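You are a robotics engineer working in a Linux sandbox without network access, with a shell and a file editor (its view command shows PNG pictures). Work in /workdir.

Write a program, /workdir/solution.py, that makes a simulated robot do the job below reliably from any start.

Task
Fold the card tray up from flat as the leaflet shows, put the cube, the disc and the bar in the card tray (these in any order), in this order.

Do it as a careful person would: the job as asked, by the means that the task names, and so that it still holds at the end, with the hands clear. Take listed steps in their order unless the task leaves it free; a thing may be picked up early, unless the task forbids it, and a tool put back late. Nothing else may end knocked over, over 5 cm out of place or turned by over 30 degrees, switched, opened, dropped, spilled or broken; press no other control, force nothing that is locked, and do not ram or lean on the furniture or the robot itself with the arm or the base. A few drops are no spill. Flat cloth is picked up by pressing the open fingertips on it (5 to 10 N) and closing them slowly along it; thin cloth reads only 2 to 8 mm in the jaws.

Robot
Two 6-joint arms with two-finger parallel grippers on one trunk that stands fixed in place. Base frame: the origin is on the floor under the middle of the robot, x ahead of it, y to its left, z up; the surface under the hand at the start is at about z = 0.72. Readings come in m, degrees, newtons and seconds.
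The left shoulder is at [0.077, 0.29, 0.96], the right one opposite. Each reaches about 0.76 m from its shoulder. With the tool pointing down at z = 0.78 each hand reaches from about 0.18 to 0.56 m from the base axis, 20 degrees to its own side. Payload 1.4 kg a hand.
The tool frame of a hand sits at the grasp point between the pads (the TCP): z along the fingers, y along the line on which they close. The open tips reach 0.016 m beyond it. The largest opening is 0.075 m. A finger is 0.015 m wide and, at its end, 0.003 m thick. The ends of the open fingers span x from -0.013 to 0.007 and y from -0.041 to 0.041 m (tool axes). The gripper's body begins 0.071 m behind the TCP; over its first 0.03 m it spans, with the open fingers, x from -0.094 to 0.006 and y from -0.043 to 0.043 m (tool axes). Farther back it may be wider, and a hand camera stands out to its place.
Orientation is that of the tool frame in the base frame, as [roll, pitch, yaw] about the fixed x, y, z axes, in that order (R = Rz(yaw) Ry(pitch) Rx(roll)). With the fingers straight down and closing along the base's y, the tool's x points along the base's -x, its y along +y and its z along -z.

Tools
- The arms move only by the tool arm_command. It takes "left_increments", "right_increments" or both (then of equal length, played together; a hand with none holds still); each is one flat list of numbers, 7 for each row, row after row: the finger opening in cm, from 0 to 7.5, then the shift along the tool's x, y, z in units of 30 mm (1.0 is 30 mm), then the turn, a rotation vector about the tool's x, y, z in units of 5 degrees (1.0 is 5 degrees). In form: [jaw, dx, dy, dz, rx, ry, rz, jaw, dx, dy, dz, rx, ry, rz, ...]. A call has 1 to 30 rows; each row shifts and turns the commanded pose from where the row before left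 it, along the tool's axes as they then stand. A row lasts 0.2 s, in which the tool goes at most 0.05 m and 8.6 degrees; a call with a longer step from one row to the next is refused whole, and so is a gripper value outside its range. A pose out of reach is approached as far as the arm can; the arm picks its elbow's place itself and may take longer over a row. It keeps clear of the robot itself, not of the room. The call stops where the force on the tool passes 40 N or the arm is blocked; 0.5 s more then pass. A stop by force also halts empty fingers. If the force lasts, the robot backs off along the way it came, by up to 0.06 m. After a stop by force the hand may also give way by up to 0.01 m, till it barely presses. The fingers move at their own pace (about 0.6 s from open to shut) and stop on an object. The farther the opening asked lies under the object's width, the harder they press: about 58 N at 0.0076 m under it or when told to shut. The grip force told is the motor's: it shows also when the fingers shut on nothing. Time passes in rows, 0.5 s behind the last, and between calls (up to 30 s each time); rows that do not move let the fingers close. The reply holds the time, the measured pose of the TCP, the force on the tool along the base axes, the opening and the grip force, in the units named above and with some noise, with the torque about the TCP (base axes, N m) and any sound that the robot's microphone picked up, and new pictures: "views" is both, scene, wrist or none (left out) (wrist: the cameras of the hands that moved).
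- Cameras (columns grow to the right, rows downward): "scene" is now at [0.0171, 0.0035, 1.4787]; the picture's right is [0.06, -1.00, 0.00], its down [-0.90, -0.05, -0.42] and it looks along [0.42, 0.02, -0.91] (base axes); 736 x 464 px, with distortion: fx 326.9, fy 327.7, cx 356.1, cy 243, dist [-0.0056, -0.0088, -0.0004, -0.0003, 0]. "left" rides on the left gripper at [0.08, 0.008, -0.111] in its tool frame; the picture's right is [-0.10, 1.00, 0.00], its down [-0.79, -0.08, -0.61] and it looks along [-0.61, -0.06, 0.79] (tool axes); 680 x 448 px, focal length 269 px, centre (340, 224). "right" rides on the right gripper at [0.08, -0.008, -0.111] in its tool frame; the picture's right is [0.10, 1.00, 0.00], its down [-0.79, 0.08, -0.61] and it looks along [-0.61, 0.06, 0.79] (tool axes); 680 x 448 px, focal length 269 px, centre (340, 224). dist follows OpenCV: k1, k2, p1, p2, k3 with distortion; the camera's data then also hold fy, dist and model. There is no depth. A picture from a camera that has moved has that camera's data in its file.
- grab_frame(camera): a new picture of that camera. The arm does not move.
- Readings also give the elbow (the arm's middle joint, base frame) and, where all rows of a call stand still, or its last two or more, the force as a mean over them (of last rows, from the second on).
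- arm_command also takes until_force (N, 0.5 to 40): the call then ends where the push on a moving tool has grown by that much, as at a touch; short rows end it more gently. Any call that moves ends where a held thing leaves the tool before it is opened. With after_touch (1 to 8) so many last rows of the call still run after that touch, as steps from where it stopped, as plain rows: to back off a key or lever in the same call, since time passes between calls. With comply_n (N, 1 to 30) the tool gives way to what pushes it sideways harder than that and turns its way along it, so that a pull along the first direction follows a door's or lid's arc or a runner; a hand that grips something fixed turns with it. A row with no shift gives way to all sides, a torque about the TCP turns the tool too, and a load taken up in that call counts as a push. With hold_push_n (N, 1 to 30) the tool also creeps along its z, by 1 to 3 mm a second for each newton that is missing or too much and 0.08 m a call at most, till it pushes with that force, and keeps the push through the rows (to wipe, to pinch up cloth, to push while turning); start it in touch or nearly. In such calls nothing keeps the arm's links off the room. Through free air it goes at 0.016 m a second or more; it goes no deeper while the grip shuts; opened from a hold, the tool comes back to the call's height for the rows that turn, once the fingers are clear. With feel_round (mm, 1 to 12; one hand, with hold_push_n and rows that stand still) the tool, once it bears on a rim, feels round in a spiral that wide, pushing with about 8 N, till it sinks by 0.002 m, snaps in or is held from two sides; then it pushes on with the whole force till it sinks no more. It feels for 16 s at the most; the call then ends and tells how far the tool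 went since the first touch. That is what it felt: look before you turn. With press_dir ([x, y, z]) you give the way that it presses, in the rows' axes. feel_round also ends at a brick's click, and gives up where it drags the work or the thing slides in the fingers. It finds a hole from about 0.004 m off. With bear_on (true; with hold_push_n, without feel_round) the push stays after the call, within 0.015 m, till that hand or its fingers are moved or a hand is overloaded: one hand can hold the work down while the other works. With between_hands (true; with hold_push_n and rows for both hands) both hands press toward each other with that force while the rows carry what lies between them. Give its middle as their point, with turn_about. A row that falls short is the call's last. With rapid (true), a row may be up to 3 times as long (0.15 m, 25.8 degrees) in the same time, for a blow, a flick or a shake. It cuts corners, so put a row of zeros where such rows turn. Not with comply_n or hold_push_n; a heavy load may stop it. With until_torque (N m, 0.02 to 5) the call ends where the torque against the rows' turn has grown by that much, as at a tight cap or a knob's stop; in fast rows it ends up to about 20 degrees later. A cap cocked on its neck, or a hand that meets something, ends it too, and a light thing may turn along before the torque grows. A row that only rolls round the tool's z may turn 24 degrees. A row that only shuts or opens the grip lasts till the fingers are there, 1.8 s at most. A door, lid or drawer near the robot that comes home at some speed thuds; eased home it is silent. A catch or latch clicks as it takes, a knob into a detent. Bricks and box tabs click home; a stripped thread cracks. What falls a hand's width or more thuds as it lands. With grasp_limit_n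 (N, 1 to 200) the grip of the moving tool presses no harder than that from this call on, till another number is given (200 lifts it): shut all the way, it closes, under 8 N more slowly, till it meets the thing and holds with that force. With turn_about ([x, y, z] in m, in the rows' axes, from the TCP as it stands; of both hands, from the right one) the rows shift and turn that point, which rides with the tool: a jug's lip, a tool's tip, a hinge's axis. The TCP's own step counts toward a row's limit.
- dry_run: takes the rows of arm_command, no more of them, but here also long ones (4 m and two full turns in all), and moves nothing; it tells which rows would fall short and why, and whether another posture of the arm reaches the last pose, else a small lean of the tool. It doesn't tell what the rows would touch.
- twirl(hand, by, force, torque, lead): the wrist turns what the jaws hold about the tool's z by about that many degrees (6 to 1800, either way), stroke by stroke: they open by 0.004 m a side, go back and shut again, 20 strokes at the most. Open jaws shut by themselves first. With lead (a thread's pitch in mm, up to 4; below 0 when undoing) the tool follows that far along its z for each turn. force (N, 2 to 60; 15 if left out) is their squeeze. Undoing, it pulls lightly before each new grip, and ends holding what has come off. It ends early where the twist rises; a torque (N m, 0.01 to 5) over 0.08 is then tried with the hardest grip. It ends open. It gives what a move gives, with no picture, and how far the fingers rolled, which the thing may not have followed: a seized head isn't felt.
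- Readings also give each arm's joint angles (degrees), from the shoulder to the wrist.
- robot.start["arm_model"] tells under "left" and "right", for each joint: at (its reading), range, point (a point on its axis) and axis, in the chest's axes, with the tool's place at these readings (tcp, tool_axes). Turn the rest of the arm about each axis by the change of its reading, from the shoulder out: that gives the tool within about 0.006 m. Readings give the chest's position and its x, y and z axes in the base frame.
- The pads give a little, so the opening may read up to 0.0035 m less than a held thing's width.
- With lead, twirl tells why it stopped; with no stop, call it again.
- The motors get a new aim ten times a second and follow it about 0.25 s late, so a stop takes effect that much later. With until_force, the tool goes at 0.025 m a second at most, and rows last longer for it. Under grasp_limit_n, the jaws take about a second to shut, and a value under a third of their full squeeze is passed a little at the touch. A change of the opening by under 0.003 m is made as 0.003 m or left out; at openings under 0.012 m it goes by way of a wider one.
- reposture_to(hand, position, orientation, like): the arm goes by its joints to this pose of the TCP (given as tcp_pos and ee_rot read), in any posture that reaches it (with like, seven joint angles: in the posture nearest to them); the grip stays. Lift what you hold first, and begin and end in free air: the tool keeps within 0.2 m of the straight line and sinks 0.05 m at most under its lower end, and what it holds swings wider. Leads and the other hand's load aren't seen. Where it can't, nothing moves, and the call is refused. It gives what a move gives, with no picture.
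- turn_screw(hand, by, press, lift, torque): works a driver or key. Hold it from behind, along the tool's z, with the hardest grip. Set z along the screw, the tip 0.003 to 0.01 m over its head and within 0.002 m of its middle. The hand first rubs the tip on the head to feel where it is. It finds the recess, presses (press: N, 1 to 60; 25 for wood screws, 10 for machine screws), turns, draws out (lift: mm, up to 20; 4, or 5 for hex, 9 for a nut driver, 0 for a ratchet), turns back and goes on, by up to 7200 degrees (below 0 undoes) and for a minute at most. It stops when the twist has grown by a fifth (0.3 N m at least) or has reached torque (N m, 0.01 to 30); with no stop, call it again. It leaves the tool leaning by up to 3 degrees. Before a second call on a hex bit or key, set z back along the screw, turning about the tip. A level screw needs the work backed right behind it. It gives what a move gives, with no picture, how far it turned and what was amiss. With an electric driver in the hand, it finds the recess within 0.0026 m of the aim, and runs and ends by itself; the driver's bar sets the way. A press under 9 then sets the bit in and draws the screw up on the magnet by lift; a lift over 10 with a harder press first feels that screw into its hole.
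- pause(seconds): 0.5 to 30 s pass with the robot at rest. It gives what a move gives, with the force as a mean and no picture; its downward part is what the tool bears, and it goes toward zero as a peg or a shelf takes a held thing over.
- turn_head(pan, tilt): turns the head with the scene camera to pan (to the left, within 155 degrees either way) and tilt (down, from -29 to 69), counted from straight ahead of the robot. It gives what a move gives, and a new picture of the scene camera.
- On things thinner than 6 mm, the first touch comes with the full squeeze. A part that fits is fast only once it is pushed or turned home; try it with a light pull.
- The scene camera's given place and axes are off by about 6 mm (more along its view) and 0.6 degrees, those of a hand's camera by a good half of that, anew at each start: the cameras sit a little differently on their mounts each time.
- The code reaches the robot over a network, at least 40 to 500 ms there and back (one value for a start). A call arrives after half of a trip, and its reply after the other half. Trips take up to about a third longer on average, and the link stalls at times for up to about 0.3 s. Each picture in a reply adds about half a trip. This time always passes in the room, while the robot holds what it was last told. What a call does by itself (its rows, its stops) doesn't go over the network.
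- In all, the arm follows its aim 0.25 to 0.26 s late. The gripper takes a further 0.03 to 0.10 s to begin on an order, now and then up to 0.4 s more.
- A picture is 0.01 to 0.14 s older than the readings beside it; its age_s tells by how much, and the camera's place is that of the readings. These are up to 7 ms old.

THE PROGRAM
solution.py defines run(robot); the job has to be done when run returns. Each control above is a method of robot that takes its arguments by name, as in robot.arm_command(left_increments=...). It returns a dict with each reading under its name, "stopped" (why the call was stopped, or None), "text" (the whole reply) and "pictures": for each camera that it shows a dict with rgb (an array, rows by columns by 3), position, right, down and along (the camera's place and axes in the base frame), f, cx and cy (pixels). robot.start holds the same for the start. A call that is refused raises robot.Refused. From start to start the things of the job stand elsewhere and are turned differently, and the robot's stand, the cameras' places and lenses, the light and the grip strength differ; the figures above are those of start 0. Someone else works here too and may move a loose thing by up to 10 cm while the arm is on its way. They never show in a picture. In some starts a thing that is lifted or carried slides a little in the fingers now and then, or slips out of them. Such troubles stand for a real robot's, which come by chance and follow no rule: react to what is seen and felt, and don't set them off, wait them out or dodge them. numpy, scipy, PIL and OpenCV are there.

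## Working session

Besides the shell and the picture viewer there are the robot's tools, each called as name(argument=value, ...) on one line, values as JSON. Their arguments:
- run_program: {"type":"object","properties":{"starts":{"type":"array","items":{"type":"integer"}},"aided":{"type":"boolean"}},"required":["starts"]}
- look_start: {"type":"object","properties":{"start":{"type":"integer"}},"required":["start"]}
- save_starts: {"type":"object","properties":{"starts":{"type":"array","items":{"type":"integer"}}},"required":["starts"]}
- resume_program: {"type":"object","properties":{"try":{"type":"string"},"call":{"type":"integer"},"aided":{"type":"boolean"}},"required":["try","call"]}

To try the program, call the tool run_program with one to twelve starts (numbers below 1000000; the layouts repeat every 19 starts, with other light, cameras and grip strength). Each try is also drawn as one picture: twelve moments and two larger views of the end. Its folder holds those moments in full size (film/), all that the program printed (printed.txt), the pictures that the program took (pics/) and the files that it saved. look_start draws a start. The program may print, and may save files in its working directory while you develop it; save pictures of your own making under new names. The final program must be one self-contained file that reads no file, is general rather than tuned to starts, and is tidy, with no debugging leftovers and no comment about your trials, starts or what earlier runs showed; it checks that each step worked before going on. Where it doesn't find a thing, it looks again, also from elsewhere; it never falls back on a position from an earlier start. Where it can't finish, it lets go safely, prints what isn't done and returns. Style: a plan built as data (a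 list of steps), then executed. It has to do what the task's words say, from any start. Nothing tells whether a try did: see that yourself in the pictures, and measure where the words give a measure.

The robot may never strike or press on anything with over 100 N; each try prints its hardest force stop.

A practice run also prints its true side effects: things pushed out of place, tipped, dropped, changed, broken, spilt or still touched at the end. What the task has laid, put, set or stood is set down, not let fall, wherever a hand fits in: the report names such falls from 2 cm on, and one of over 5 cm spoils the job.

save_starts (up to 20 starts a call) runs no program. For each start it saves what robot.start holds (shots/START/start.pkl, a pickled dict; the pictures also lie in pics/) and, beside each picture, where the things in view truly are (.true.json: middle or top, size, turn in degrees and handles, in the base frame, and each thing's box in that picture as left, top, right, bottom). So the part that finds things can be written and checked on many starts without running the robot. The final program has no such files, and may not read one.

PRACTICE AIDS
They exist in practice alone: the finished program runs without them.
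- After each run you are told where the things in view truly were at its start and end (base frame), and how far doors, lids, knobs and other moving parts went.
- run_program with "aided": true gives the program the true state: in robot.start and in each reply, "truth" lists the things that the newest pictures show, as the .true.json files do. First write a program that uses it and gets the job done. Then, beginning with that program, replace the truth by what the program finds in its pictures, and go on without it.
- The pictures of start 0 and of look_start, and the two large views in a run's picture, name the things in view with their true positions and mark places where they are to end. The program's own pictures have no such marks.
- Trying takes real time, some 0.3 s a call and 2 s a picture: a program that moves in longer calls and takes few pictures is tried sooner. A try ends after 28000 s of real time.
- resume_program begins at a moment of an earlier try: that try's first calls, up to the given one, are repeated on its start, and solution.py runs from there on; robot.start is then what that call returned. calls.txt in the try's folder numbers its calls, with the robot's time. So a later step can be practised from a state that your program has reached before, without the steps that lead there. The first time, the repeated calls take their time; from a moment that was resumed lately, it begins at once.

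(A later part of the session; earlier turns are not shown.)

run_program(starts=[1,6,7,8,9,10,11,13], aided=true)

```text
start 1: the program ran to its end; ended at 1795 s after 662 calls; force stops 0; side effects: none; picture: runs/079_start1/film.png
truly, at the start (base frame, m): card tray middle [0.28, -0.202, 0.721], turned -126.0 degrees; cube middle [0.539, -0.014, 0.736], turned -85.0 degrees; card tray inside top [0.283, -0.204, 0.723], turned -126.0 degrees; disc middle [0.577, 0.087, 0.73], turned 7.0 degrees; bar middle [0.469, 0.1, 0.729], turned -22.0 degrees; card tray left front ear middle [0.282, -0.052, 0.721], turned to 0.0 degrees (shut 90.0, open 0.0); card tray left inner wall middle [0.388, -0.053, 0.721], turned to 0.0 degrees (shut 90.0, open 0.0); card tray back wall middle [0.352, -0.254, 0.721], turned to 0.0 degrees (shut 90.0, open 0.0); card tray left wall top middle [0.371, -0.076, 0.721], turned to 0.0 degrees (shut 90.0, open 0.0); card tray left outer wall middle [0.354, -0.101, 0.721], turned to 0.0 degrees (shut 90.0, open 0.0); card tray right back ear middle [0.279, -0.352, 0.721], turned to 0.0 degrees (shut 90.0, open 0.0); card tray right outer wall middle [0.207, -0.303, 0.721], turned to 0.0 degrees (shut 90.0, open 0.0); card tray left back ear middle [0.422, -0.154, 0.721], turned to 0.0 degrees (shut 90.0, open 0.0); card tray front wall middle [0.209, -0.15, 0.721], turned to 0.0 degrees (shut 90.0, open 0.0); card tray right wall top middle [0.189, -0.327, 0.721], turned to 0.0 degrees (shut 90.0, open 0.0); leaflet middle [0.577, -0.252, 0.853], turned -118.0 degrees
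truly, at the end (base frame, m): card tray middle [0.372, -0.119, 0.721], turned -91.0 degrees; cube middle [0.539, -0.014, 0.736], turned -85.0 degrees; card tray inside top [0.376, -0.119, 0.723], turned -91.0 degrees; disc middle [0.577, 0.087, 0.73], turned 7.0 degrees; bar middle [0.373, -0.116, 0.732], turned -77.0 degrees; card tray right wall top middle [0.371, -0.214, 0.774], turned to 92.4 degrees (shut 90.0, open 0.0); card tray right outer wall middle [0.371, -0.217, 0.748], turned to 89.5 degrees (shut 90.0, open 0.0); card tray right inner wall middle [0.371, -0.21, 0.748], turned to 86.8 degrees (shut 90.0, open 0.0); black hose plug middle [0.139, -0.553, 0.727], turned 45.0 degrees; black air hose middle [0.04, -0.456, 0.724]; card tray right back ear middle [0.405, -0.214, 0.747], turned to 89.5 degrees (shut 90.0, open 0.0); card tray front wall middle [0.311, -0.118, 0.748], turned to 90.6 degrees (shut 90.0, open 0.0); red air hose middle [0.008, -0.489, 0.724]; red hose plug middle [0.113, -0.594, 0.727], turned 45.0 degrees; yellow air hose middle [-0.025, -0.521, 0.724]; card tray left wall top middle [0.373, -0.023, 0.774], turned to 90.5 degrees (shut 90.0, open 0.0)
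truly, parts that move: card tray left front ear turns from 90 (shut) to 0 (open) degrees: 0 at the start, -14.3 to 152.2 on the way, 89.5 at the end; card tray left inner wall turns from 90 (shut) to 0 (open) degrees: 0 at the start, 0 to 109.8 on the way, 88.7 at the end; card tray back wall turns from 90 (shut) to 0 (open) degrees: 0 at the start, 0 to 147.2 on the way, 89.4 at the end; card tray left wall top turns from 90 (shut) to 0 (open) degrees: 0 at the start, -0.1 to 91.5 on the way, 90.5 at the end; card tray left outer wall turns from 90 (shut) to 0 (open) degrees: 0 at the start, -0.1 to 90.5 on the way, 89.5 at the end; card tray right back ear turns from 90 (shut) to 0 (open) degrees: 0 at the start, -25.7 to 151.6 on the way, 89.5 at the end; card tray right outer wall turns from 90 (shut) to 0 (open) degrees: 0 at the start, -0.2 to 90.5 on the way, 89.5 at the end; card tray left back ear turns from 90 (shut) to 0 (open) degrees: 0 at the start, -25.7 to 152.1 on the way, 89.5 at the end
 503:swing:the left hand does not hold what it should | Traceback (most recent call last):
  File "solution.py", line 1744, in run
    undone = carry_out(job, [wrapped(s) for s in PLAN[state['step'] if state and 'step' in state else FIRST:UNTIL]])
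  File "solution.py", line 1633, in carry_out
    step.act(job)
    ~~~~~~~~^^^^^
  File "solution.py", line 1734, in act
    if not job.away(): save_state(job)
                       ~~~~~~~~~~^^^^^
  File "solution.py", line 1705, in save_state
    pickle.dump(d, open(f'state_{spy.n}.pkl', 'wb'))
    ~~~~~~~~~~~^^^^^^^^^^^^^^^^^^^^^^^^^^^^^^^^^^^^^
_pickle.PicklingError: Can't pickle <class '<run_path>.Bar'>: import of module '<run_path>' failed
 calls 662 t 1794

start 6: the program ran to its end; ended at 1167 s after 391 calls; force stops 0; side effects: none; picture: runs/079_start6/film.png
truly, at the start (base frame, m): card tray middle [0.404, -0.052, 0.721], turned -149.0 degrees; cube middle [0.55, 0.197, 0.736], turned -84.0 degrees; card tray inside top [0.406, -0.055, 0.723], turned -149.0 degrees; disc middle [0.613, 0.104, 0.73], turned 138.0 degrees; bar middle [0.645, 0.204, 0.729], turned 64.0 degrees; card tray right outer wall middle [0.297, -0.116, 0.721], turned to 0.0 degrees (shut 90.0, open 0.0); card tray right wall top middle [0.271, -0.131, 0.721], turned to 0.0 degrees (shut 90.0, open 0.0); card tray right inner wall middle [0.246, -0.146, 0.721], turned to 0.0 degrees (shut 90.0, open 0.0); card tray right back ear middle [0.344, -0.189, 0.721], turned to 0.0 degrees (shut 90.0, open 0.0); card tray right front ear middle [0.255, -0.04, 0.721], turned to 0.0 degrees (shut 90.0, open 0.0); card tray back wall middle [0.449, -0.127, 0.721], turned to 0.0 degrees (shut 90.0, open 0.0); card tray front wall middle [0.359, 0.024, 0.721], turned to 0.0 degrees (shut 90.0, open 0.0); card tray left front ear middle [0.465, 0.085, 0.721], turned to 0.0 degrees (shut 90.0, open 0.0); card tray left outer wall middle [0.512, 0.012, 0.721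], turned to 0.0 degrees (shut 90.0, open 0.0); card tray left back ear middle [0.553, -0.064, 0.721], turned to 0.0 degrees (shut 90.0, open 0.0); card tray left wall top middle [0.537, 0.028, 0.721], turned to 0.0 degrees (shut 90.0, open 0.0)
truly, at the end (base frame, m): card tray middle [0.354, -0.131, 0.721], turned -88.0 degrees; cube middle [0.55, 0.197, 0.736], turned -84.0 degrees; card tray inside top [0.358, -0.131, 0.723], turned -88.0 degrees; disc middle [0.613, 0.104, 0.73], turned 138.0 degrees; bar middle [0.359, -0.134, 0.732], turned 77.0 degrees; black hose plug middle [0.21, -0.483, 0.727], turned 45.0 degrees; black air hose middle [0.111, -0.385, 0.724]; card tray right wall top middle [0.358, -0.226, 0.774], turned to 92.4 degrees (shut 90.0, open 0.0); red hose plug middle [0.183, -0.523, 0.727], turned 45.0 degrees; red air hose middle [0.078, -0.418, 0.724]; card tray right outer wall middle [0.358, -0.23, 0.748], turned to 89.5 degrees (shut 90.0, open 0.0); card tray right inner wall middle [0.358, -0.222, 0.748], turned to 86.8 degrees (shut 90.0, open 0.0); yellow hose plug middle [0.15, -0.556, 0.727], turned 45.0 degrees; yellow air hose middle [0.046, -0.451, 0.724]; card tray front wall middle [0.293, -0.133, 0.748], turned to 90.5 degrees (shut 90.0, open 0.0); card tray left wall top middle [0.351, -0.036, 0.774], turned to 92.5 degrees (shut 90.0, open 0.0)
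truly, parts that move: card tray right outer wall turns from 90 (shut) to 0 (open) degrees: 0 at the start, -0.1 to 90.5 on the way, 89.5 at the end; card tray right wall top turns from 90 (shut) to 0 (open) degrees: 0 at the start, 0 to 93.9 on the way, 92.4 at the end; card tray right inner wall turns from 90 (shut) to 0 (open) degrees: 0 at the start, 0 to 110.4 on the way, 86.8 at the end; card tray right back ear turns from 90 (shut) to 0 (open) degrees: 0 at the start, -18.5 to 151.9 on the way, 89.5 at the end; card tray right front ear turns from 90 (shut) to 0 (open) degrees: 0 at the start, -17.1 to 152.1 on the way, 89.5 at the end; card tray back wall turns from 90 (shut) to 0 (open) degrees: 0 at the start, 0 to 144.6 on the way, 89.3 at the end; card tray front wall turns from 90 (shut) to 0 (open) degrees: 0 at the start, 0 to 144 on the way, 90.5 at the end; card tray left front ear turns from 90 (shut) to 0 (open) degrees: 0 at the start, -17.1 to 150.6 on the way, 89.5 at the end
Traceback (most recent call last):
  File "solution.py", line 1744, in run
    undone = carry_out(job, [wrapped(s) for s in PLAN[state['step'] if state and 'step' in state else FIRST:UNTIL]])
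  File "solution.py", line 1633, in carry_out
    step.act(job)
    ~~~~~~~~^^^^^
  File "solution.py", line 1734, in act
    if not job.away(): save_state(job)
                       ~~~~~~~~~~^^^^^
  File "solution.py", line 1705, in save_state
    pickle.dump(d, open(f'state_{spy.n}.pkl', 'wb'))
    ~~~~~~~~~~~^^^^^^^^^^^^^^^^^^^^^^^^^^^^^^^^^^^^^
_pickle.PicklingError: Can't pickle <class '<run_path>.Bar'>: import of module '<run_path>' failed
 calls 391 t 1167

start 7: the program ran to its end; ended at 1427 s after 495 calls; force stops 3, the hardest at 44 N; side effects: none; picture: runs/079_start7/film.png
truly, at the start (base frame, m): card tray middle [0.305, -0.135, 0.721], turned -102.0 degrees; cube middle [0.416, 0.142, 0.736], turned -155.0 degrees; card tray inside top [0.308, -0.136, 0.723], turned -102.0 degrees; disc middle [0.509, 0.099, 0.73], turned 11.0 degrees; bar middle [0.584, 0.133, 0.729], turned 64.0 degrees; card tray left inner wall middle [0.343, 0.045, 0.721], turned to 0.0 degrees (shut 90.0, open 0.0); card tray left wall top middle [0.336, 0.017, 0.721], turned to 0.0 degrees (shut 90.0, open 0.0); card tray left outer wall middle [0.33, -0.013, 0.721], turned to 0.0 degrees (shut 90.0, open 0.0); card tray back wall middle [0.391, -0.153, 0.721], turned to 0.0 degrees (shut 90.0, open 0.0); card tray front wall middle [0.218, -0.117, 0.721], turned to 0.0 degrees (shut 90.0, open 0.0); card tray left front ear middle [0.245, 0.002, 0.721], turned to 0.0 degrees (shut 90.0, open 0.0); card tray left back ear middle [0.415, -0.033, 0.721], turned to 0.0 degrees (shut 90.0, open 0.0); card tray right outer wall middle [0.279, -0.257, 0.721], turned to 0.0 degrees (shut 90.0, open 0.0); card tray right back ear middle [0.364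, -0.272, 0.721], turned to 0.0 degrees (shut 90.0, open 0.0); card tray right front ear middle [0.194, -0.236, 0.721], turned to 0.0 degrees (shut 90.0, open 0.0); card tray right wall top middle [0.273, -0.286, 0.721], turned to 0.0 degrees (shut 90.0, open 0.0)
truly, at the end (base frame, m): card tray middle [0.372, -0.12, 0.721], turned -88.0 degrees; cube middle [0.416, 0.142, 0.736], turned -155.0 degrees; card tray inside top [0.376, -0.12, 0.723], turned -88.0 degrees; disc middle [0.509, 0.099, 0.73], turned 11.0 degrees; bar middle [0.372, -0.119, 0.732], turned 77.0 degrees; black hose plug middle [0.174, -0.518, 0.727], turned 45.0 degrees; card tray right wall top middle [0.374, -0.215, 0.774], turned to 92.4 degrees (shut 90.0, open 0.0); black air hose middle [0.076, -0.421, 0.724]; card tray right outer wall middle [0.374, -0.219, 0.748], turned to 89.5 degrees (shut 90.0, open 0.0); card tray right inner wall middle [0.374, -0.211, 0.748], turned to 86.8 degrees (shut 90.0, open 0.0); red hose plug middle [0.148, -0.558, 0.727], turned 45.0 degrees; red air hose middle [0.043, -0.453, 0.724]; card tray front wall middle [0.31, -0.122, 0.748], turned to 90.6 degrees (shut 90.0, open 0.0); yellow hose plug middle [0.115, -0.591, 0.727], turned 45.0 degrees; card tray left wall top middle [0.369, -0.025, 0.774], turned to 91.9 degrees (shut 90.0, open 0.0); card tray left outer wall middle [0.369, -0.022, 0.748], turned to 89.5 degrees (shut 90.0, open 0.0)
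truly, parts that move: card tray left inner wall turns from 90 (shut) to 0 (open) degrees: 0 at the start, -0.1 to 109.5 on the way, 87.3 at the end; card tray left wall top turns from 90 (shut) to 0 (open) degrees: 0 at the start, -0.1 to 93.2 on the way, 91.9 at the end; card tray left outer wall turns from 90 (shut) to 0 (open) degrees: 0 at the start, -0.1 to 90.5 on the way, 89.5 at the end; card tray back wall turns from 90 (shut) to 0 (open) degrees: 0 at the start, 0 to 145.5 on the way, 89.3 at the end; card tray front wall turns from 90 (shut) to 0 (open) degrees: 0 at the start, 0 to 144.9 on the way, 90.6 at the end; card tray left front ear turns from 90 (shut) to 0 (open) degrees: 0 at the start, -19.2 to 151.1 on the way, 89.5 at the end; card tray left back ear turns from 90 (shut) to 0 (open) degrees: 0 at the start, -20.7 to 152.7 on the way, 89.5 at the end; card tray right outer wall turns from 90 (shut) to 0 (open) degrees: 0 at the start, -0.2 to 90.5 on the way, 89.5 at the end
ht arm was held up: stopped in row 14 (right hand): t | Traceback (most recent call last):
  File "solution.py", line 1744, in run
    undone = carry_out(job, [wrapped(s) for s in PLAN[state['step'] if state and 'step' in state else FIRST:UNTIL]])
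  File "solution.py", line 1633, in carry_out
    step.act(job)
    ~~~~~~~~^^^^^
  File "solution.py", line 1734, in act
    if not job.away(): save_state(job)
                       ~~~~~~~~~~^^^^^
  File "solution.py", line 1705, in save_state
    pickle.dump(d, open(f'state_{spy.n}.pkl', 'wb'))
    ~~~~~~~~~~~^^^^^^^^^^^^^^^^^^^^^^^^^^^^^^^^^^^^^
_pickle.PicklingError: Can't pickle <class '<run_path>.Bar'>: import of module '<run_path>' failed
 calls 495 t 1427

start 8: the program ran to its end; ended at 1631 s after 553 calls; force stops 1, the hardest at 52 N; side effects: none; picture: runs/079_start8/film.png
truly, at the start (base frame, m): card tray middle [0.332, -0.21, 0.721], turned -168.0 degrees; cube middle [0.449, -0.019, 0.736], turned -158.0 degrees; card tray inside top [0.333, -0.214, 0.723], turned -168.0 degrees; disc middle [0.633, -0.083, 0.73], turned -103.0 degrees; bar middle [0.725, -0.117, 0.729], turned 109.0 degrees; card tray back wall middle [0.35, -0.296, 0.721], turned to 0.0 degrees (shut 90.0, open 0.0); card tray right back ear middle [0.231, -0.32, 0.721], turned to 0.0 degrees (shut 90.0, open 0.0); card tray right outer wall middle [0.21, -0.235, 0.721], turned to 0.0 degrees (shut 90.0, open 0.0); card tray right wall top middle [0.181, -0.242, 0.721], turned to 0.0 degrees (shut 90.0, open 0.0); card tray front wall middle [0.314, -0.123, 0.721], turned to 0.0 degrees (shut 90.0, open 0.0); card tray left back ear middle [0.469, -0.269, 0.721], turned to 0.0 degrees (shut 90.0, open 0.0); card tray left outer wall middle [0.454, -0.184, 0.721], turned to 0.0 degrees (shut 90.0, open 0.0); card tray right inner wall middle [0.152, -0.248, 0.721], turned to 0.0 degrees (shut 90.0, open 0.0); card tray right front ear middle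 [0.195, -0.15, 0.721], turned to 0.0 degrees (shut 90.0, open 0.0); card tray left wall top middle [0.484, -0.178, 0.721], turned to 0.0 degrees (shut 90.0, open 0.0); card tray left front ear middle [0.434, -0.1, 0.721], turned to 0.0 degrees (shut 90.0, open 0.0)
truly, at the end (base frame, m): card tray middle [0.374, -0.195, 0.721], turned 101.0 degrees; cube middle [0.449, -0.019, 0.736], turned -158.0 degrees; card tray inside top [0.371, -0.196, 0.723], turned 101.0 degrees; disc middle [0.637, -0.084, 0.73], turned -101.0 degrees; bar middle [0.516, -0.183, 0.729], turned 109.0 degrees; card tray left wall top middle [0.393, -0.288, 0.774], turned to 92.6 degrees (shut 90.0, open 0.0); card tray left back ear middle [0.36, -0.295, 0.747], turned to 89.5 degrees (shut 90.0, open 0.0); card tray back wall middle [0.314, -0.207, 0.748], turned to 90.4 degrees (shut 90.0, open 0.0); card tray left outer wall middle [0.394, -0.292, 0.748], turned to 89.5 degrees (shut 90.0, open 0.0); card tray left inner wall middle [0.393, -0.285, 0.748], turned to 86.6 degrees (shut 90.0, open 0.0); black air hose middle [0.111, -0.527, 0.724]; card tray left front ear middle [0.427, -0.281, 0.747], turned to 89.5 degrees (shut 90.0, open 0.0); red air hose middle [0.078, -0.559, 0.724]; black hose plug middle [0.21, -0.624, 0.727], turned 45.0 degrees; card tray right wall top middle [0.356, -0.102, 0.774], turned to 92.3 degrees (shut 90.0, open 0.0); card tray front wall middle [0.435, -0.183, 0.748], turned to 89.4 degrees (shut 90.0, open 0.0)
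truly, parts that move: card tray back wall turns from 90 (shut) to 0 (open) degrees: 0 at the start, 0 to 144.7 on the way, 90.4 at the end; card tray right back ear turns from 90 (shut) to 0 (open) degrees: 0 at the start, -18.8 to 145.6 on the way, 89.5 at the end; card tray right outer wall turns from 90 (shut) to 0 (open) degrees: 0 at the start, -0.6 to 90.5 on the way, 89.5 at the end; card tray right wall top turns from 90 (shut) to 0 (open) degrees: 0 at the start, 0 to 93.8 on the way, 92.3 at the end; card tray front wall turns from 90 (shut) to 0 (open) degrees: 0 at the start, 0 to 144.6 on the way, 89.4 at the end; card tray left back ear turns from 90 (shut) to 0 (open) degrees: 0 at the start, -18.8 to 152.2 on the way, 89.5 at the end; card tray left outer wall turns from 90 (shut) to 0 (open) degrees: 0 at the start, -0.2 to 90.5 on the way, 89.5 at the end; card tray right inner wall turns from 90 (shut) to 0 (open) degrees: 0 at the start, 0 to 111.9 on the way, 86.9 at the end
374:swing:the right hand does not hold what it should | Traceback (most recent call last):
  File "solution.py", line 1744, in run
    undone = carry_out(job, [wrapped(s) for s in PLAN[state['step'] if state and 'step' in state else FIRST:UNTIL]])
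  File "solution.py", line 1633, in carry_out
    step.act(job)
    ~~~~~~~~^^^^^
  File "solution.py", line 1734, in act
    if not job.away(): save_state(job)
                       ~~~~~~~~~~^^^^^
  File "solution.py", line 1705, in save_state
    pickle.dump(d, open(f'state_{spy.n}.pkl', 'wb'))
    ~~~~~~~~~~~^^^^^^^^^^^^^^^^^^^^^^^^^^^^^^^^^^^^^
_pickle.PicklingError: Can't pickle <class '<run_path>.Bar'>: import of module '<run_path>' failed
 calls 553 t 1630

start 9: the program ran to its end; ended at 1768 s after 606 calls; force stops 2, the hardest at 42 N; side effects: none; picture: runs/079_start9/film.png
truly, at the start (base frame, m): card tray middle [0.442, -0.201, 0.721], turned -99.0 degrees; cube middle [0.531, 0.044, 0.736], turned 74.0 degrees; card tray inside top [0.446, -0.202, 0.723], turned -99.0 degrees; disc middle [0.392, 0.056, 0.73], turned -127.0 degrees; bar middle [0.65, -0.151, 0.729], turned 107.0 degrees; card tray front wall middle [0.355, -0.187, 0.721], turned to 0.0 degrees (shut 90.0, open 0.0); card tray right front ear middle [0.337, -0.308, 0.721], turned to 0.0 degrees (shut 90.0, open 0.0); card tray right outer wall middle [0.422, -0.325, 0.721], turned to 0.0 degrees (shut 90.0, open 0.0); card tray left front ear middle [0.377, -0.067, 0.721], turned to 0.0 degrees (shut 90.0, open 0.0); card tray right wall top middle [0.417, -0.354, 0.721], turned to 0.0 degrees (shut 90.0, open 0.0); card tray back wall middle [0.529, -0.215, 0.721], turned to 0.0 degrees (shut 90.0, open 0.0); card tray left outer wall middle [0.463, -0.078, 0.721], turned to 0.0 degrees (shut 90.0, open 0.0); card tray right inner wall middle [0.413, -0.383, 0.721], turned to 0.0 degrees (shut 90.0, open 0.0); card tray right back ear middle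 [0.508, -0.336, 0.721], turned to 0.0 degrees (shut 90.0, open 0.0); card tray left wall top middle [0.468, -0.048, 0.721], turned to 0.0 degrees (shut 90.0, open 0.0); card tray left back ear middle [0.548, -0.095, 0.721], turned to 0.0 degrees (shut 90.0, open 0.0)
truly, at the end (base frame, m): card tray middle [0.332, -0.184, 0.721], turned 95.0 degrees; cube middle [0.531, 0.044, 0.736], turned 74.0 degrees; card tray inside top [0.328, -0.185, 0.723], turned 95.0 degrees; disc middle [0.392, 0.056, 0.73], turned -127.0 degrees; bar middle [0.338, -0.18, 0.732], turned 109.0 degrees; card tray left wall top middle [0.34, -0.279, 0.774], turned to 93.5 degrees (shut 90.0, open 0.0); card tray left back ear middle [0.306, -0.282, 0.747], turned to 89.5 degrees (shut 90.0, open 0.0); card tray left outer wall middle [0.341, -0.282, 0.748], turned to 89.5 degrees (shut 90.0, open 0.0); card tray left inner wall middle [0.34, -0.275, 0.748], turned to 85.7 degrees (shut 90.0, open 0.0); card tray left front ear middle [0.375, -0.276, 0.747], turned to 89.5 degrees (shut 90.0, open 0.0); card tray back wall middle [0.271, -0.19, 0.748], turned to 90.3 degrees (shut 90.0, open 0.0); card tray front wall middle [0.394, -0.179, 0.748], turned to 89.4 degrees (shut 90.0, open 0.0); black air hose middle [0.04, -0.527, 0.724]; black hose plug middle [0.139, -0.624, 0.727], turned 45.0 degrees; card tray right wall top middle [0.324, -0.089, 0.774], turned to 92.0 degrees (shut 90.0, open 0.0); card tray right inner wall middle [0.324, -0.093, 0.748], turned to 87.2 degrees (shut 90.0, open 0.0)
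truly, parts that move: card tray front wall turns from 90 (shut) to 0 (open) degrees: 0 at the start, 0 to 142.7 on the way, 89.4 at the end; card tray right front ear turns from 90 (shut) to 0 (open) degrees: 0 at the start, -13.1 to 151.6 on the way, 89.5 at the end; card tray right outer wall turns from 90 (shut) to 0 (open) degrees: 0 at the start, -0.1 to 93.3 on the way, 89.5 at the end; card tray left front ear turns from 90 (shut) to 0 (open) degrees: 0 at the start, -13.1 to 151.8 on the way, 89.5 at the end; card tray right wall top turns from 90 (shut) to 0 (open) degrees: 0 at the start, -0.1 to 93.7 on the way, 92 at the end; card tray back wall turns from 90 (shut) to 0 (open) degrees: 0 at the start, 0 to 142.9 on the way, 90.3 at the end; card tray left outer wall turns from 90 (shut) to 0 (open) degrees: 0 at the start, -0.1 to 90 on the way, 89.5 at the end; card tray right inner wall turns from 90 (shut) to 0 (open) degrees: 0 at the start, -0.1 to 124.9 on the way, 87.2 at the end
| 508:roll:the left hand does not hold what it should | Traceback (most recent call last):
  File "solution.py", line 1744, in run
    undone = carry_out(job, [wrapped(s) for s in PLAN[state['step'] if state and 'step' in state else FIRST:UNTIL]])
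  File "solution.py", line 1633, in carry_out
    step.act(job)
    ~~~~~~~~^^^^^
  File "solution.py", line 1734, in act
    if not job.away(): save_state(job)
                       ~~~~~~~~~~^^^^^
  File "solution.py", line 1705, in save_state
    pickle.dump(d, open(f'state_{spy.n}.pkl', 'wb'))
    ~~~~~~~~~~~^^^^^^^^^^^^^^^^^^^^^^^^^^^^^^^^^^^^^
_pickle.PicklingError: Can't pickle <class '<run_path>.Bar'>: import of module '<run_path>' failed
 calls 606 t 1768

start 10: the program ran to its end; ended at 1293 s after 410 calls; force stops 0; side effects: none; picture: runs/079_start10/film.png
truly, at the start (base frame, m): card tray middle [0.384, -0.102, 0.721], turned -132.0 degrees; cube middle [0.686, -0.085, 0.736], turned 31.0 degrees; card tray inside top [0.387, -0.105, 0.723], turned -132.0 degrees; disc middle [0.667, 0.176, 0.73], turned -100.0 degrees; bar middle [0.578, 0.119, 0.729], turned -167.0 degrees; card tray left front ear middle [0.402, 0.047, 0.721], turned to 0.0 degrees (shut 90.0, open 0.0); card tray right outer wall middle [0.3, -0.195, 0.721], turned to 0.0 degrees (shut 90.0, open 0.0); card tray right front ear middle [0.238, -0.134, 0.721], turned to 0.0 degrees (shut 90.0, open 0.0); card tray right wall top middle [0.28, -0.217, 0.721], turned to 0.0 degrees (shut 90.0, open 0.0); card tray right inner wall middle [0.261, -0.239, 0.721], turned to 0.0 degrees (shut 90.0, open 0.0); card tray front wall middle [0.319, -0.043, 0.721], turned to 0.0 degrees (shut 90.0, open 0.0); card tray right back ear middle [0.367, -0.251, 0.721], turned to 0.0 degrees (shut 90.0, open 0.0); card tray back wall middle [0.45, -0.161, 0.721], turned to 0.0 degrees (shut 90.0, open 0.0); card tray left outer wall middle [0.468, -0.009, 0.721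], turned to 0.0 degrees (shut 90.0, open 0.0); card tray left wall top middle [0.488, 0.013, 0.721], turned to 0.0 degrees (shut 90.0, open 0.0); card tray left inner wall middle [0.508, 0.035, 0.721], turned to 0.0 degrees (shut 90.0, open 0.0)
truly, at the end (base frame, m): card tray middle [0.387, -0.164, 0.721], turned 81.0 degrees; cube middle [0.686, -0.085, 0.736], turned 31.0 degrees; card tray inside top [0.383, -0.163, 0.723], turned 81.0 degrees; disc middle [0.667, 0.176, 0.73], turned -100.0 degrees; bar middle [0.383, -0.163, 0.732], turned -114.0 degrees; black air hose middle [0.182, -0.456, 0.724]; card tray left wall top middle [0.373, -0.258, 0.774], turned to 92.4 degrees (shut 90.0, open 0.0); red air hose middle [0.149, -0.489, 0.724]; card tray left outer wall middle [0.372, -0.261, 0.748], turned to 89.5 degrees (shut 90.0, open 0.0); card tray left inner wall middle [0.373, -0.254, 0.748], turned to 86.8 degrees (shut 90.0, open 0.0); black hose plug middle [0.281, -0.553, 0.727], turned 45.0 degrees; yellow air hose middle [0.116, -0.521, 0.724]; card tray back wall middle [0.327, -0.154, 0.748], turned to 89.8 degrees (shut 90.0, open 0.0); red hose plug middle [0.254, -0.594, 0.727], turned 45.0 degrees; yellow hose plug middle [0.221, -0.627, 0.727], turned 45.0 degrees; card tray front wall middle [0.448, -0.173, 0.748], turned to 89.4 degrees (shut 90.0, open 0.0)
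truly, parts that move: card tray left front ear turns from 90 (shut) to 0 (open) degrees: 0 at the start, -18.2 to 152.2 on the way, 89.5 at the end; card tray right outer wall turns from 90 (shut) to 0 (open) degrees: 0 at the start, -0.1 to 90.5 on the way, 89.5 at the end; card tray right front ear turns from 90 (shut) to 0 (open) degrees: 0 at the start, -18.2 to 152.2 on the way, 89.5 at the end; card tray right wall top turns from 90 (shut) to 0 (open) degrees: 0 at the start, -0.1 to 92.5 on the way, 91.1 at the end; card tray right inner wall turns from 90 (shut) to 0 (open) degrees: 0 at the start, 0 to 109.8 on the way, 88.1 at the end; card tray front wall turns from 90 (shut) to 0 (open) degrees: 0 at the start, 0 to 144.5 on the way, 89.4 at the end; card tray right back ear turns from 90 (shut) to 0 (open) degrees: 0 at the start, -20 to 151.6 on the way, 89.5 at the end; card tray back wall turns from 90 (shut) to 0 (open) degrees: 0 at the start, 0 to 145.2 on the way, 89.8 at the end
Traceback (most recent call last):
  File "solution.py", line 1744, in run
    undone = carry_out(job, [wrapped(s) for s in PLAN[state['step'] if state and 'step' in state else FIRST:UNTIL]])
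  File "solution.py", line 1633, in carry_out
    step.act(job)
    ~~~~~~~~^^^^^
  File "solution.py", line 1734, in act
    if not job.away(): save_state(job)
                       ~~~~~~~~~~^^^^^
  File "solution.py", line 1705, in save_state
    pickle.dump(d, open(f'state_{spy.n}.pkl', 'wb'))
    ~~~~~~~~~~~^^^^^^^^^^^^^^^^^^^^^^^^^^^^^^^^^^^^^
_pickle.PicklingError: Can't pickle <class '<run_path>.Bar'>: import of module '<run_path>' failed
 calls 410 t 1292

start 11: the program ran to its end; ended at 1530 s after 521 calls; force stops 2, the hardest at 46 N; side effects: none; picture: runs/079_start11/film.png
truly, at the start (base frame, m): card tray middle [0.292, -0.041, 0.721], turned -131.0 degrees; cube middle [0.522, 0.077, 0.736], turned 147.0 degrees; card tray inside top [0.295, -0.044, 0.723], turned -131.0 degrees; disc middle [0.678, 0.117, 0.73], turned 105.0 degrees; bar middle [0.479, 0.188, 0.729], turned -76.0 degrees; card tray front wall middle [0.226, 0.017, 0.721], turned to 0.0 degrees (shut 90.0, open 0.0); card tray right outer wall middle [0.209, -0.135, 0.721], turned to 0.0 degrees (shut 90.0, open 0.0); card tray back wall middle [0.358, -0.1, 0.721], turned to 0.0 degrees (shut 90.0, open 0.0); card tray right front ear middle [0.146, -0.075, 0.721], turned to 0.0 degrees (shut 90.0, open 0.0); card tray right wall top middle [0.189, -0.157, 0.721], turned to 0.0 degrees (shut 90.0, open 0.0); card tray right back ear middle [0.276, -0.19, 0.721], turned to 0.0 degrees (shut 90.0, open 0.0); card tray right inner wall middle [0.17, -0.179, 0.721], turned to 0.0 degrees (shut 90.0, open 0.0); card tray left front ear middle [0.308, 0.108, 0.721], turned to 0.0 degrees (shut 90.0, open 0.0); card tray left outer wall middle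 [0.375, 0.052, 0.721], turned to 0.0 degrees (shut 90.0, open 0.0); card tray left back ear middle [0.438, -0.007, 0.721], turned to 0.0 degrees (shut 90.0, open 0.0); card tray left wall top middle [0.394, 0.075, 0.721], turned to 0.0 degrees (shut 90.0, open 0.0)
truly, at the end (base frame, m): card tray middle [0.39, -0.081, 0.721], turned -103.0 degrees; cube middle [0.522, 0.077, 0.736], turned 147.0 degrees; card tray inside top [0.394, -0.082, 0.723], turned -103.0 degrees; disc middle [0.678, 0.117, 0.73], turned 105.0 degrees; bar middle [0.479, 0.188, 0.729], turned -76.0 degrees; card tray right inner wall middle [0.349, -0.256, 0.749], turned to 1.0 degrees (shut 90.0, open 0.0); black hose plug middle [0.174, -0.518, 0.727], turned 45.0 degrees; black air hose middle [0.076, -0.421, 0.724]; card tray right wall top middle [0.356, -0.23, 0.739], turned to 0.9 degrees (shut 90.0, open 0.0); red air hose middle [0.043, -0.453, 0.724]; red hose plug middle [0.148, -0.558, 0.727], turned 45.0 degrees; card tray right front ear middle [0.325, -0.164, 0.754], turned to 90.5 degrees (shut 90.0, open 0.0); card tray right outer wall middle [0.362, -0.202, 0.73], turned to 18.1 degrees (shut 90.0, open 0.0); yellow air hose middle [0.01, -0.486, 0.724]; yellow hose plug middle [0.115, -0.592, 0.727], turned 45.0 degrees; card tray right back ear middle [0.404, -0.182, 0.749], turned to 90.2 degrees (shut 90.0, open 0.0)
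truly, parts that move: card tray front wall turns from 90 (shut) to 0 (open) degrees: 0 at the start, 0 to 145.3 on the way, 70.1 at the end; card tray right outer wall turns from 90 (shut) to 0 (open) degrees: 0 at the start, -0.1 to 36.6 on the way, 18.1 at the end; card tray back wall turns from 90 (shut) to 0 (open) degrees: 0 at the start, 0 to 143.6 on the way, 85.3 at the end; card tray right front ear turns from 90 (shut) to 0 (open) degrees: 0 at the start, -20.4 to 152.9 on the way, 90.5 at the end; card tray right wall top turns from 90 (shut) to 0 (open) degrees: 0 at the start, -2.4 to 1.4 on the way, 0.9 at the end; card tray right back ear turns from 90 (shut) to 0 (open) degrees: 0 at the start, -14.9 to 152.4 on the way, 90.2 at the end; card tray right inner wall turns from 90 (shut) to 0 (open) degrees: 0 at the start, -1.9 to 1.4 on the way, 1 at the end; card tray left front ear turns from 90 (shut) to 0 (open) degrees: 0 at the start, -20.4 to 152.1 on the way, 83.9 at the end
nd): t | 369:swing:the right arm was held up: stopped in row 14 (right hand): t | 473:roll:the right arm did not get there | 477:roll:the right arm did not get there | 481:roll:the right arm did not get there | 485:roll:the right arm did not get there | 489:roll:the right arm did not get there | 493:roll:the right arm did not get there | 497:roll:the right arm did not get there | 501:roll:the right arm did not get there | 505:roll:the right arm did not get there | 509:roll:the right arm did not get there | 513:roll:the right arm did not get there | 517:roll:the right arm did not get there | 521:roll:the right arm did not get there | UNDONE ['roll the ends over and lock their tabs'] clicks {} calls 521 t 1530

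start 13: the program ran to its end; ended at 1348 s after 416 calls; force stops 0; side effects: none; picture: runs/079_start13/film.png
truly, at the start (base frame, m): card tray middle [0.358, -0.118, 0.721], turned -133.0 degrees; cube middle [0.568, 0.022, 0.736], turned -164.0 degrees; card tray inside top [0.361, -0.121, 0.723], turned -133.0 degrees; disc middle [0.504, 0.112, 0.73], turned -119.0 degrees; bar middle [0.638, 0.109, 0.729], turned -79.0 degrees; card tray left front ear middle [0.377, 0.03, 0.721], turned to 0.0 degrees (shut 90.0, open 0.0); card tray left inner wall middle [0.483, 0.017, 0.721], turned to 0.0 degrees (shut 90.0, open 0.0); card tray left wall top middle [0.463, -0.005, 0.721], turned to 0.0 degrees (shut 90.0, open 0.0); card tray left outer wall middle [0.443, -0.026, 0.721], turned to 0.0 degrees (shut 90.0, open 0.0); card tray right outer wall middle [0.273, -0.21, 0.721], turned to 0.0 degrees (shut 90.0, open 0.0); card tray right front ear middle [0.212, -0.149, 0.721], turned to 0.0 degrees (shut 90.0, open 0.0); card tray right wall top middle [0.253, -0.232, 0.721], turned to 0.0 degrees (shut 90.0, open 0.0); card tray front wall middle [0.293, -0.059, 0.721], turned to 0.0 degrees (shut 90.0, open 0.0); card tray right inner wall middle [0.233, -0.254, 0.721], turned to 0.0 degrees (shut 90.0, open 0.0); card tray right back ear middle [0.339, -0.267, 0.721], turned to 0.0 degrees (shut 90.0, open 0.0); card tray back wall middle [0.423, -0.178, 0.721], turned to 0.0 degrees (shut 90.0, open 0.0)
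truly, at the end (base frame, m): card tray middle [0.344, -0.13, 0.721], turned -90.0 degrees; cube middle [0.568, 0.022, 0.736], turned -164.0 degrees; card tray inside top [0.348, -0.13, 0.723], turned -90.0 degrees; disc middle [0.504, 0.112, 0.73], turned -119.0 degrees; bar middle [0.345, -0.13, 0.732], turned -75.0 degrees; card tray right wall top middle [0.344, -0.225, 0.774], turned to 92.4 degrees (shut 90.0, open 0.0); black air hose middle [0.111, -0.456, 0.724]; card tray right outer wall middle [0.344, -0.228, 0.748], turned to 89.5 degrees (shut 90.0, open 0.0); card tray right inner wall middle [0.344, -0.221, 0.748], turned to 86.8 degrees (shut 90.0, open 0.0); black hose plug middle [0.21, -0.553, 0.727], turned 45.0 degrees; red air hose middle [0.078, -0.489, 0.724]; red hose plug middle [0.183, -0.594, 0.727], turned 45.0 degrees; yellow air hose middle [0.046, -0.521, 0.724]; card tray front wall middle [0.283, -0.13, 0.748], turned to 90.2 degrees (shut 90.0, open 0.0); yellow hose plug middle [0.15, -0.627, 0.727], turned 45.0 degrees; card tray left wall top middle [0.344, -0.035, 0.774], turned to 92.4 degrees (shut 90.0, open 0.0)
truly, parts that move: card tray left front ear turns from 90 (shut) to 0 (open) degrees: 0 at the start, -19.1 to 152 on the way, 89.5 at the end; card tray left inner wall turns from 90 (shut) to 0 (open) degrees: 0 at the start, 0 to 110.4 on the way, 86.8 at the end; card tray left wall top turns from 90 (shut) to 0 (open) degrees: 0 at the start, 0 to 93.7 on the way, 92.4 at the end; card tray left outer wall turns from 90 (shut) to 0 (open) degrees: 0 at the start, -0.1 to 90.5 on the way, 89.5 at the end; card tray right outer wall turns from 90 (shut) to 0 (open) degrees: 0 at the start, -0.1 to 90.5 on the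 way, 89.5 at the end; card tray right front ear turns from 90 (shut) to 0 (open) degrees: 0 at the start, -19.1 to 153 on the way, 89.5 at the end; card tray right wall top turns from 90 (shut) to 0 (open) degrees: 0 at the start, 0 to 94 on the way, 92.4 at the end; card tray front wall turns from 90 (shut) to 0 (open) degrees: 0 at the start, 0 to 144.8 on the way, 90.2 at the end
Traceback (most recent call last):
  File "solution.py", line 1744, in run
    undone = carry_out(job, [wrapped(s) for s in PLAN[state['step'] if state and 'step' in state else FIRST:UNTIL]])
  File "solution.py", line 1633, in carry_out
    step.act(job)
    ~~~~~~~~^^^^^
  File "solution.py", line 1734, in act
    if not job.away(): save_state(job)
                       ~~~~~~~~~~^^^^^
  File "solution.py", line 1705, in save_state
    pickle.dump(d, open(f'state_{spy.n}.pkl', 'wb'))
    ~~~~~~~~~~~^^^^^^^^^^^^^^^^^^^^^^^^^^^^^^^^^^^^^
_pickle.PicklingError: Can't pickle <class '<run_path>.Bar'>: import of module '<run_path>' failed
 calls 416 t 1348
```

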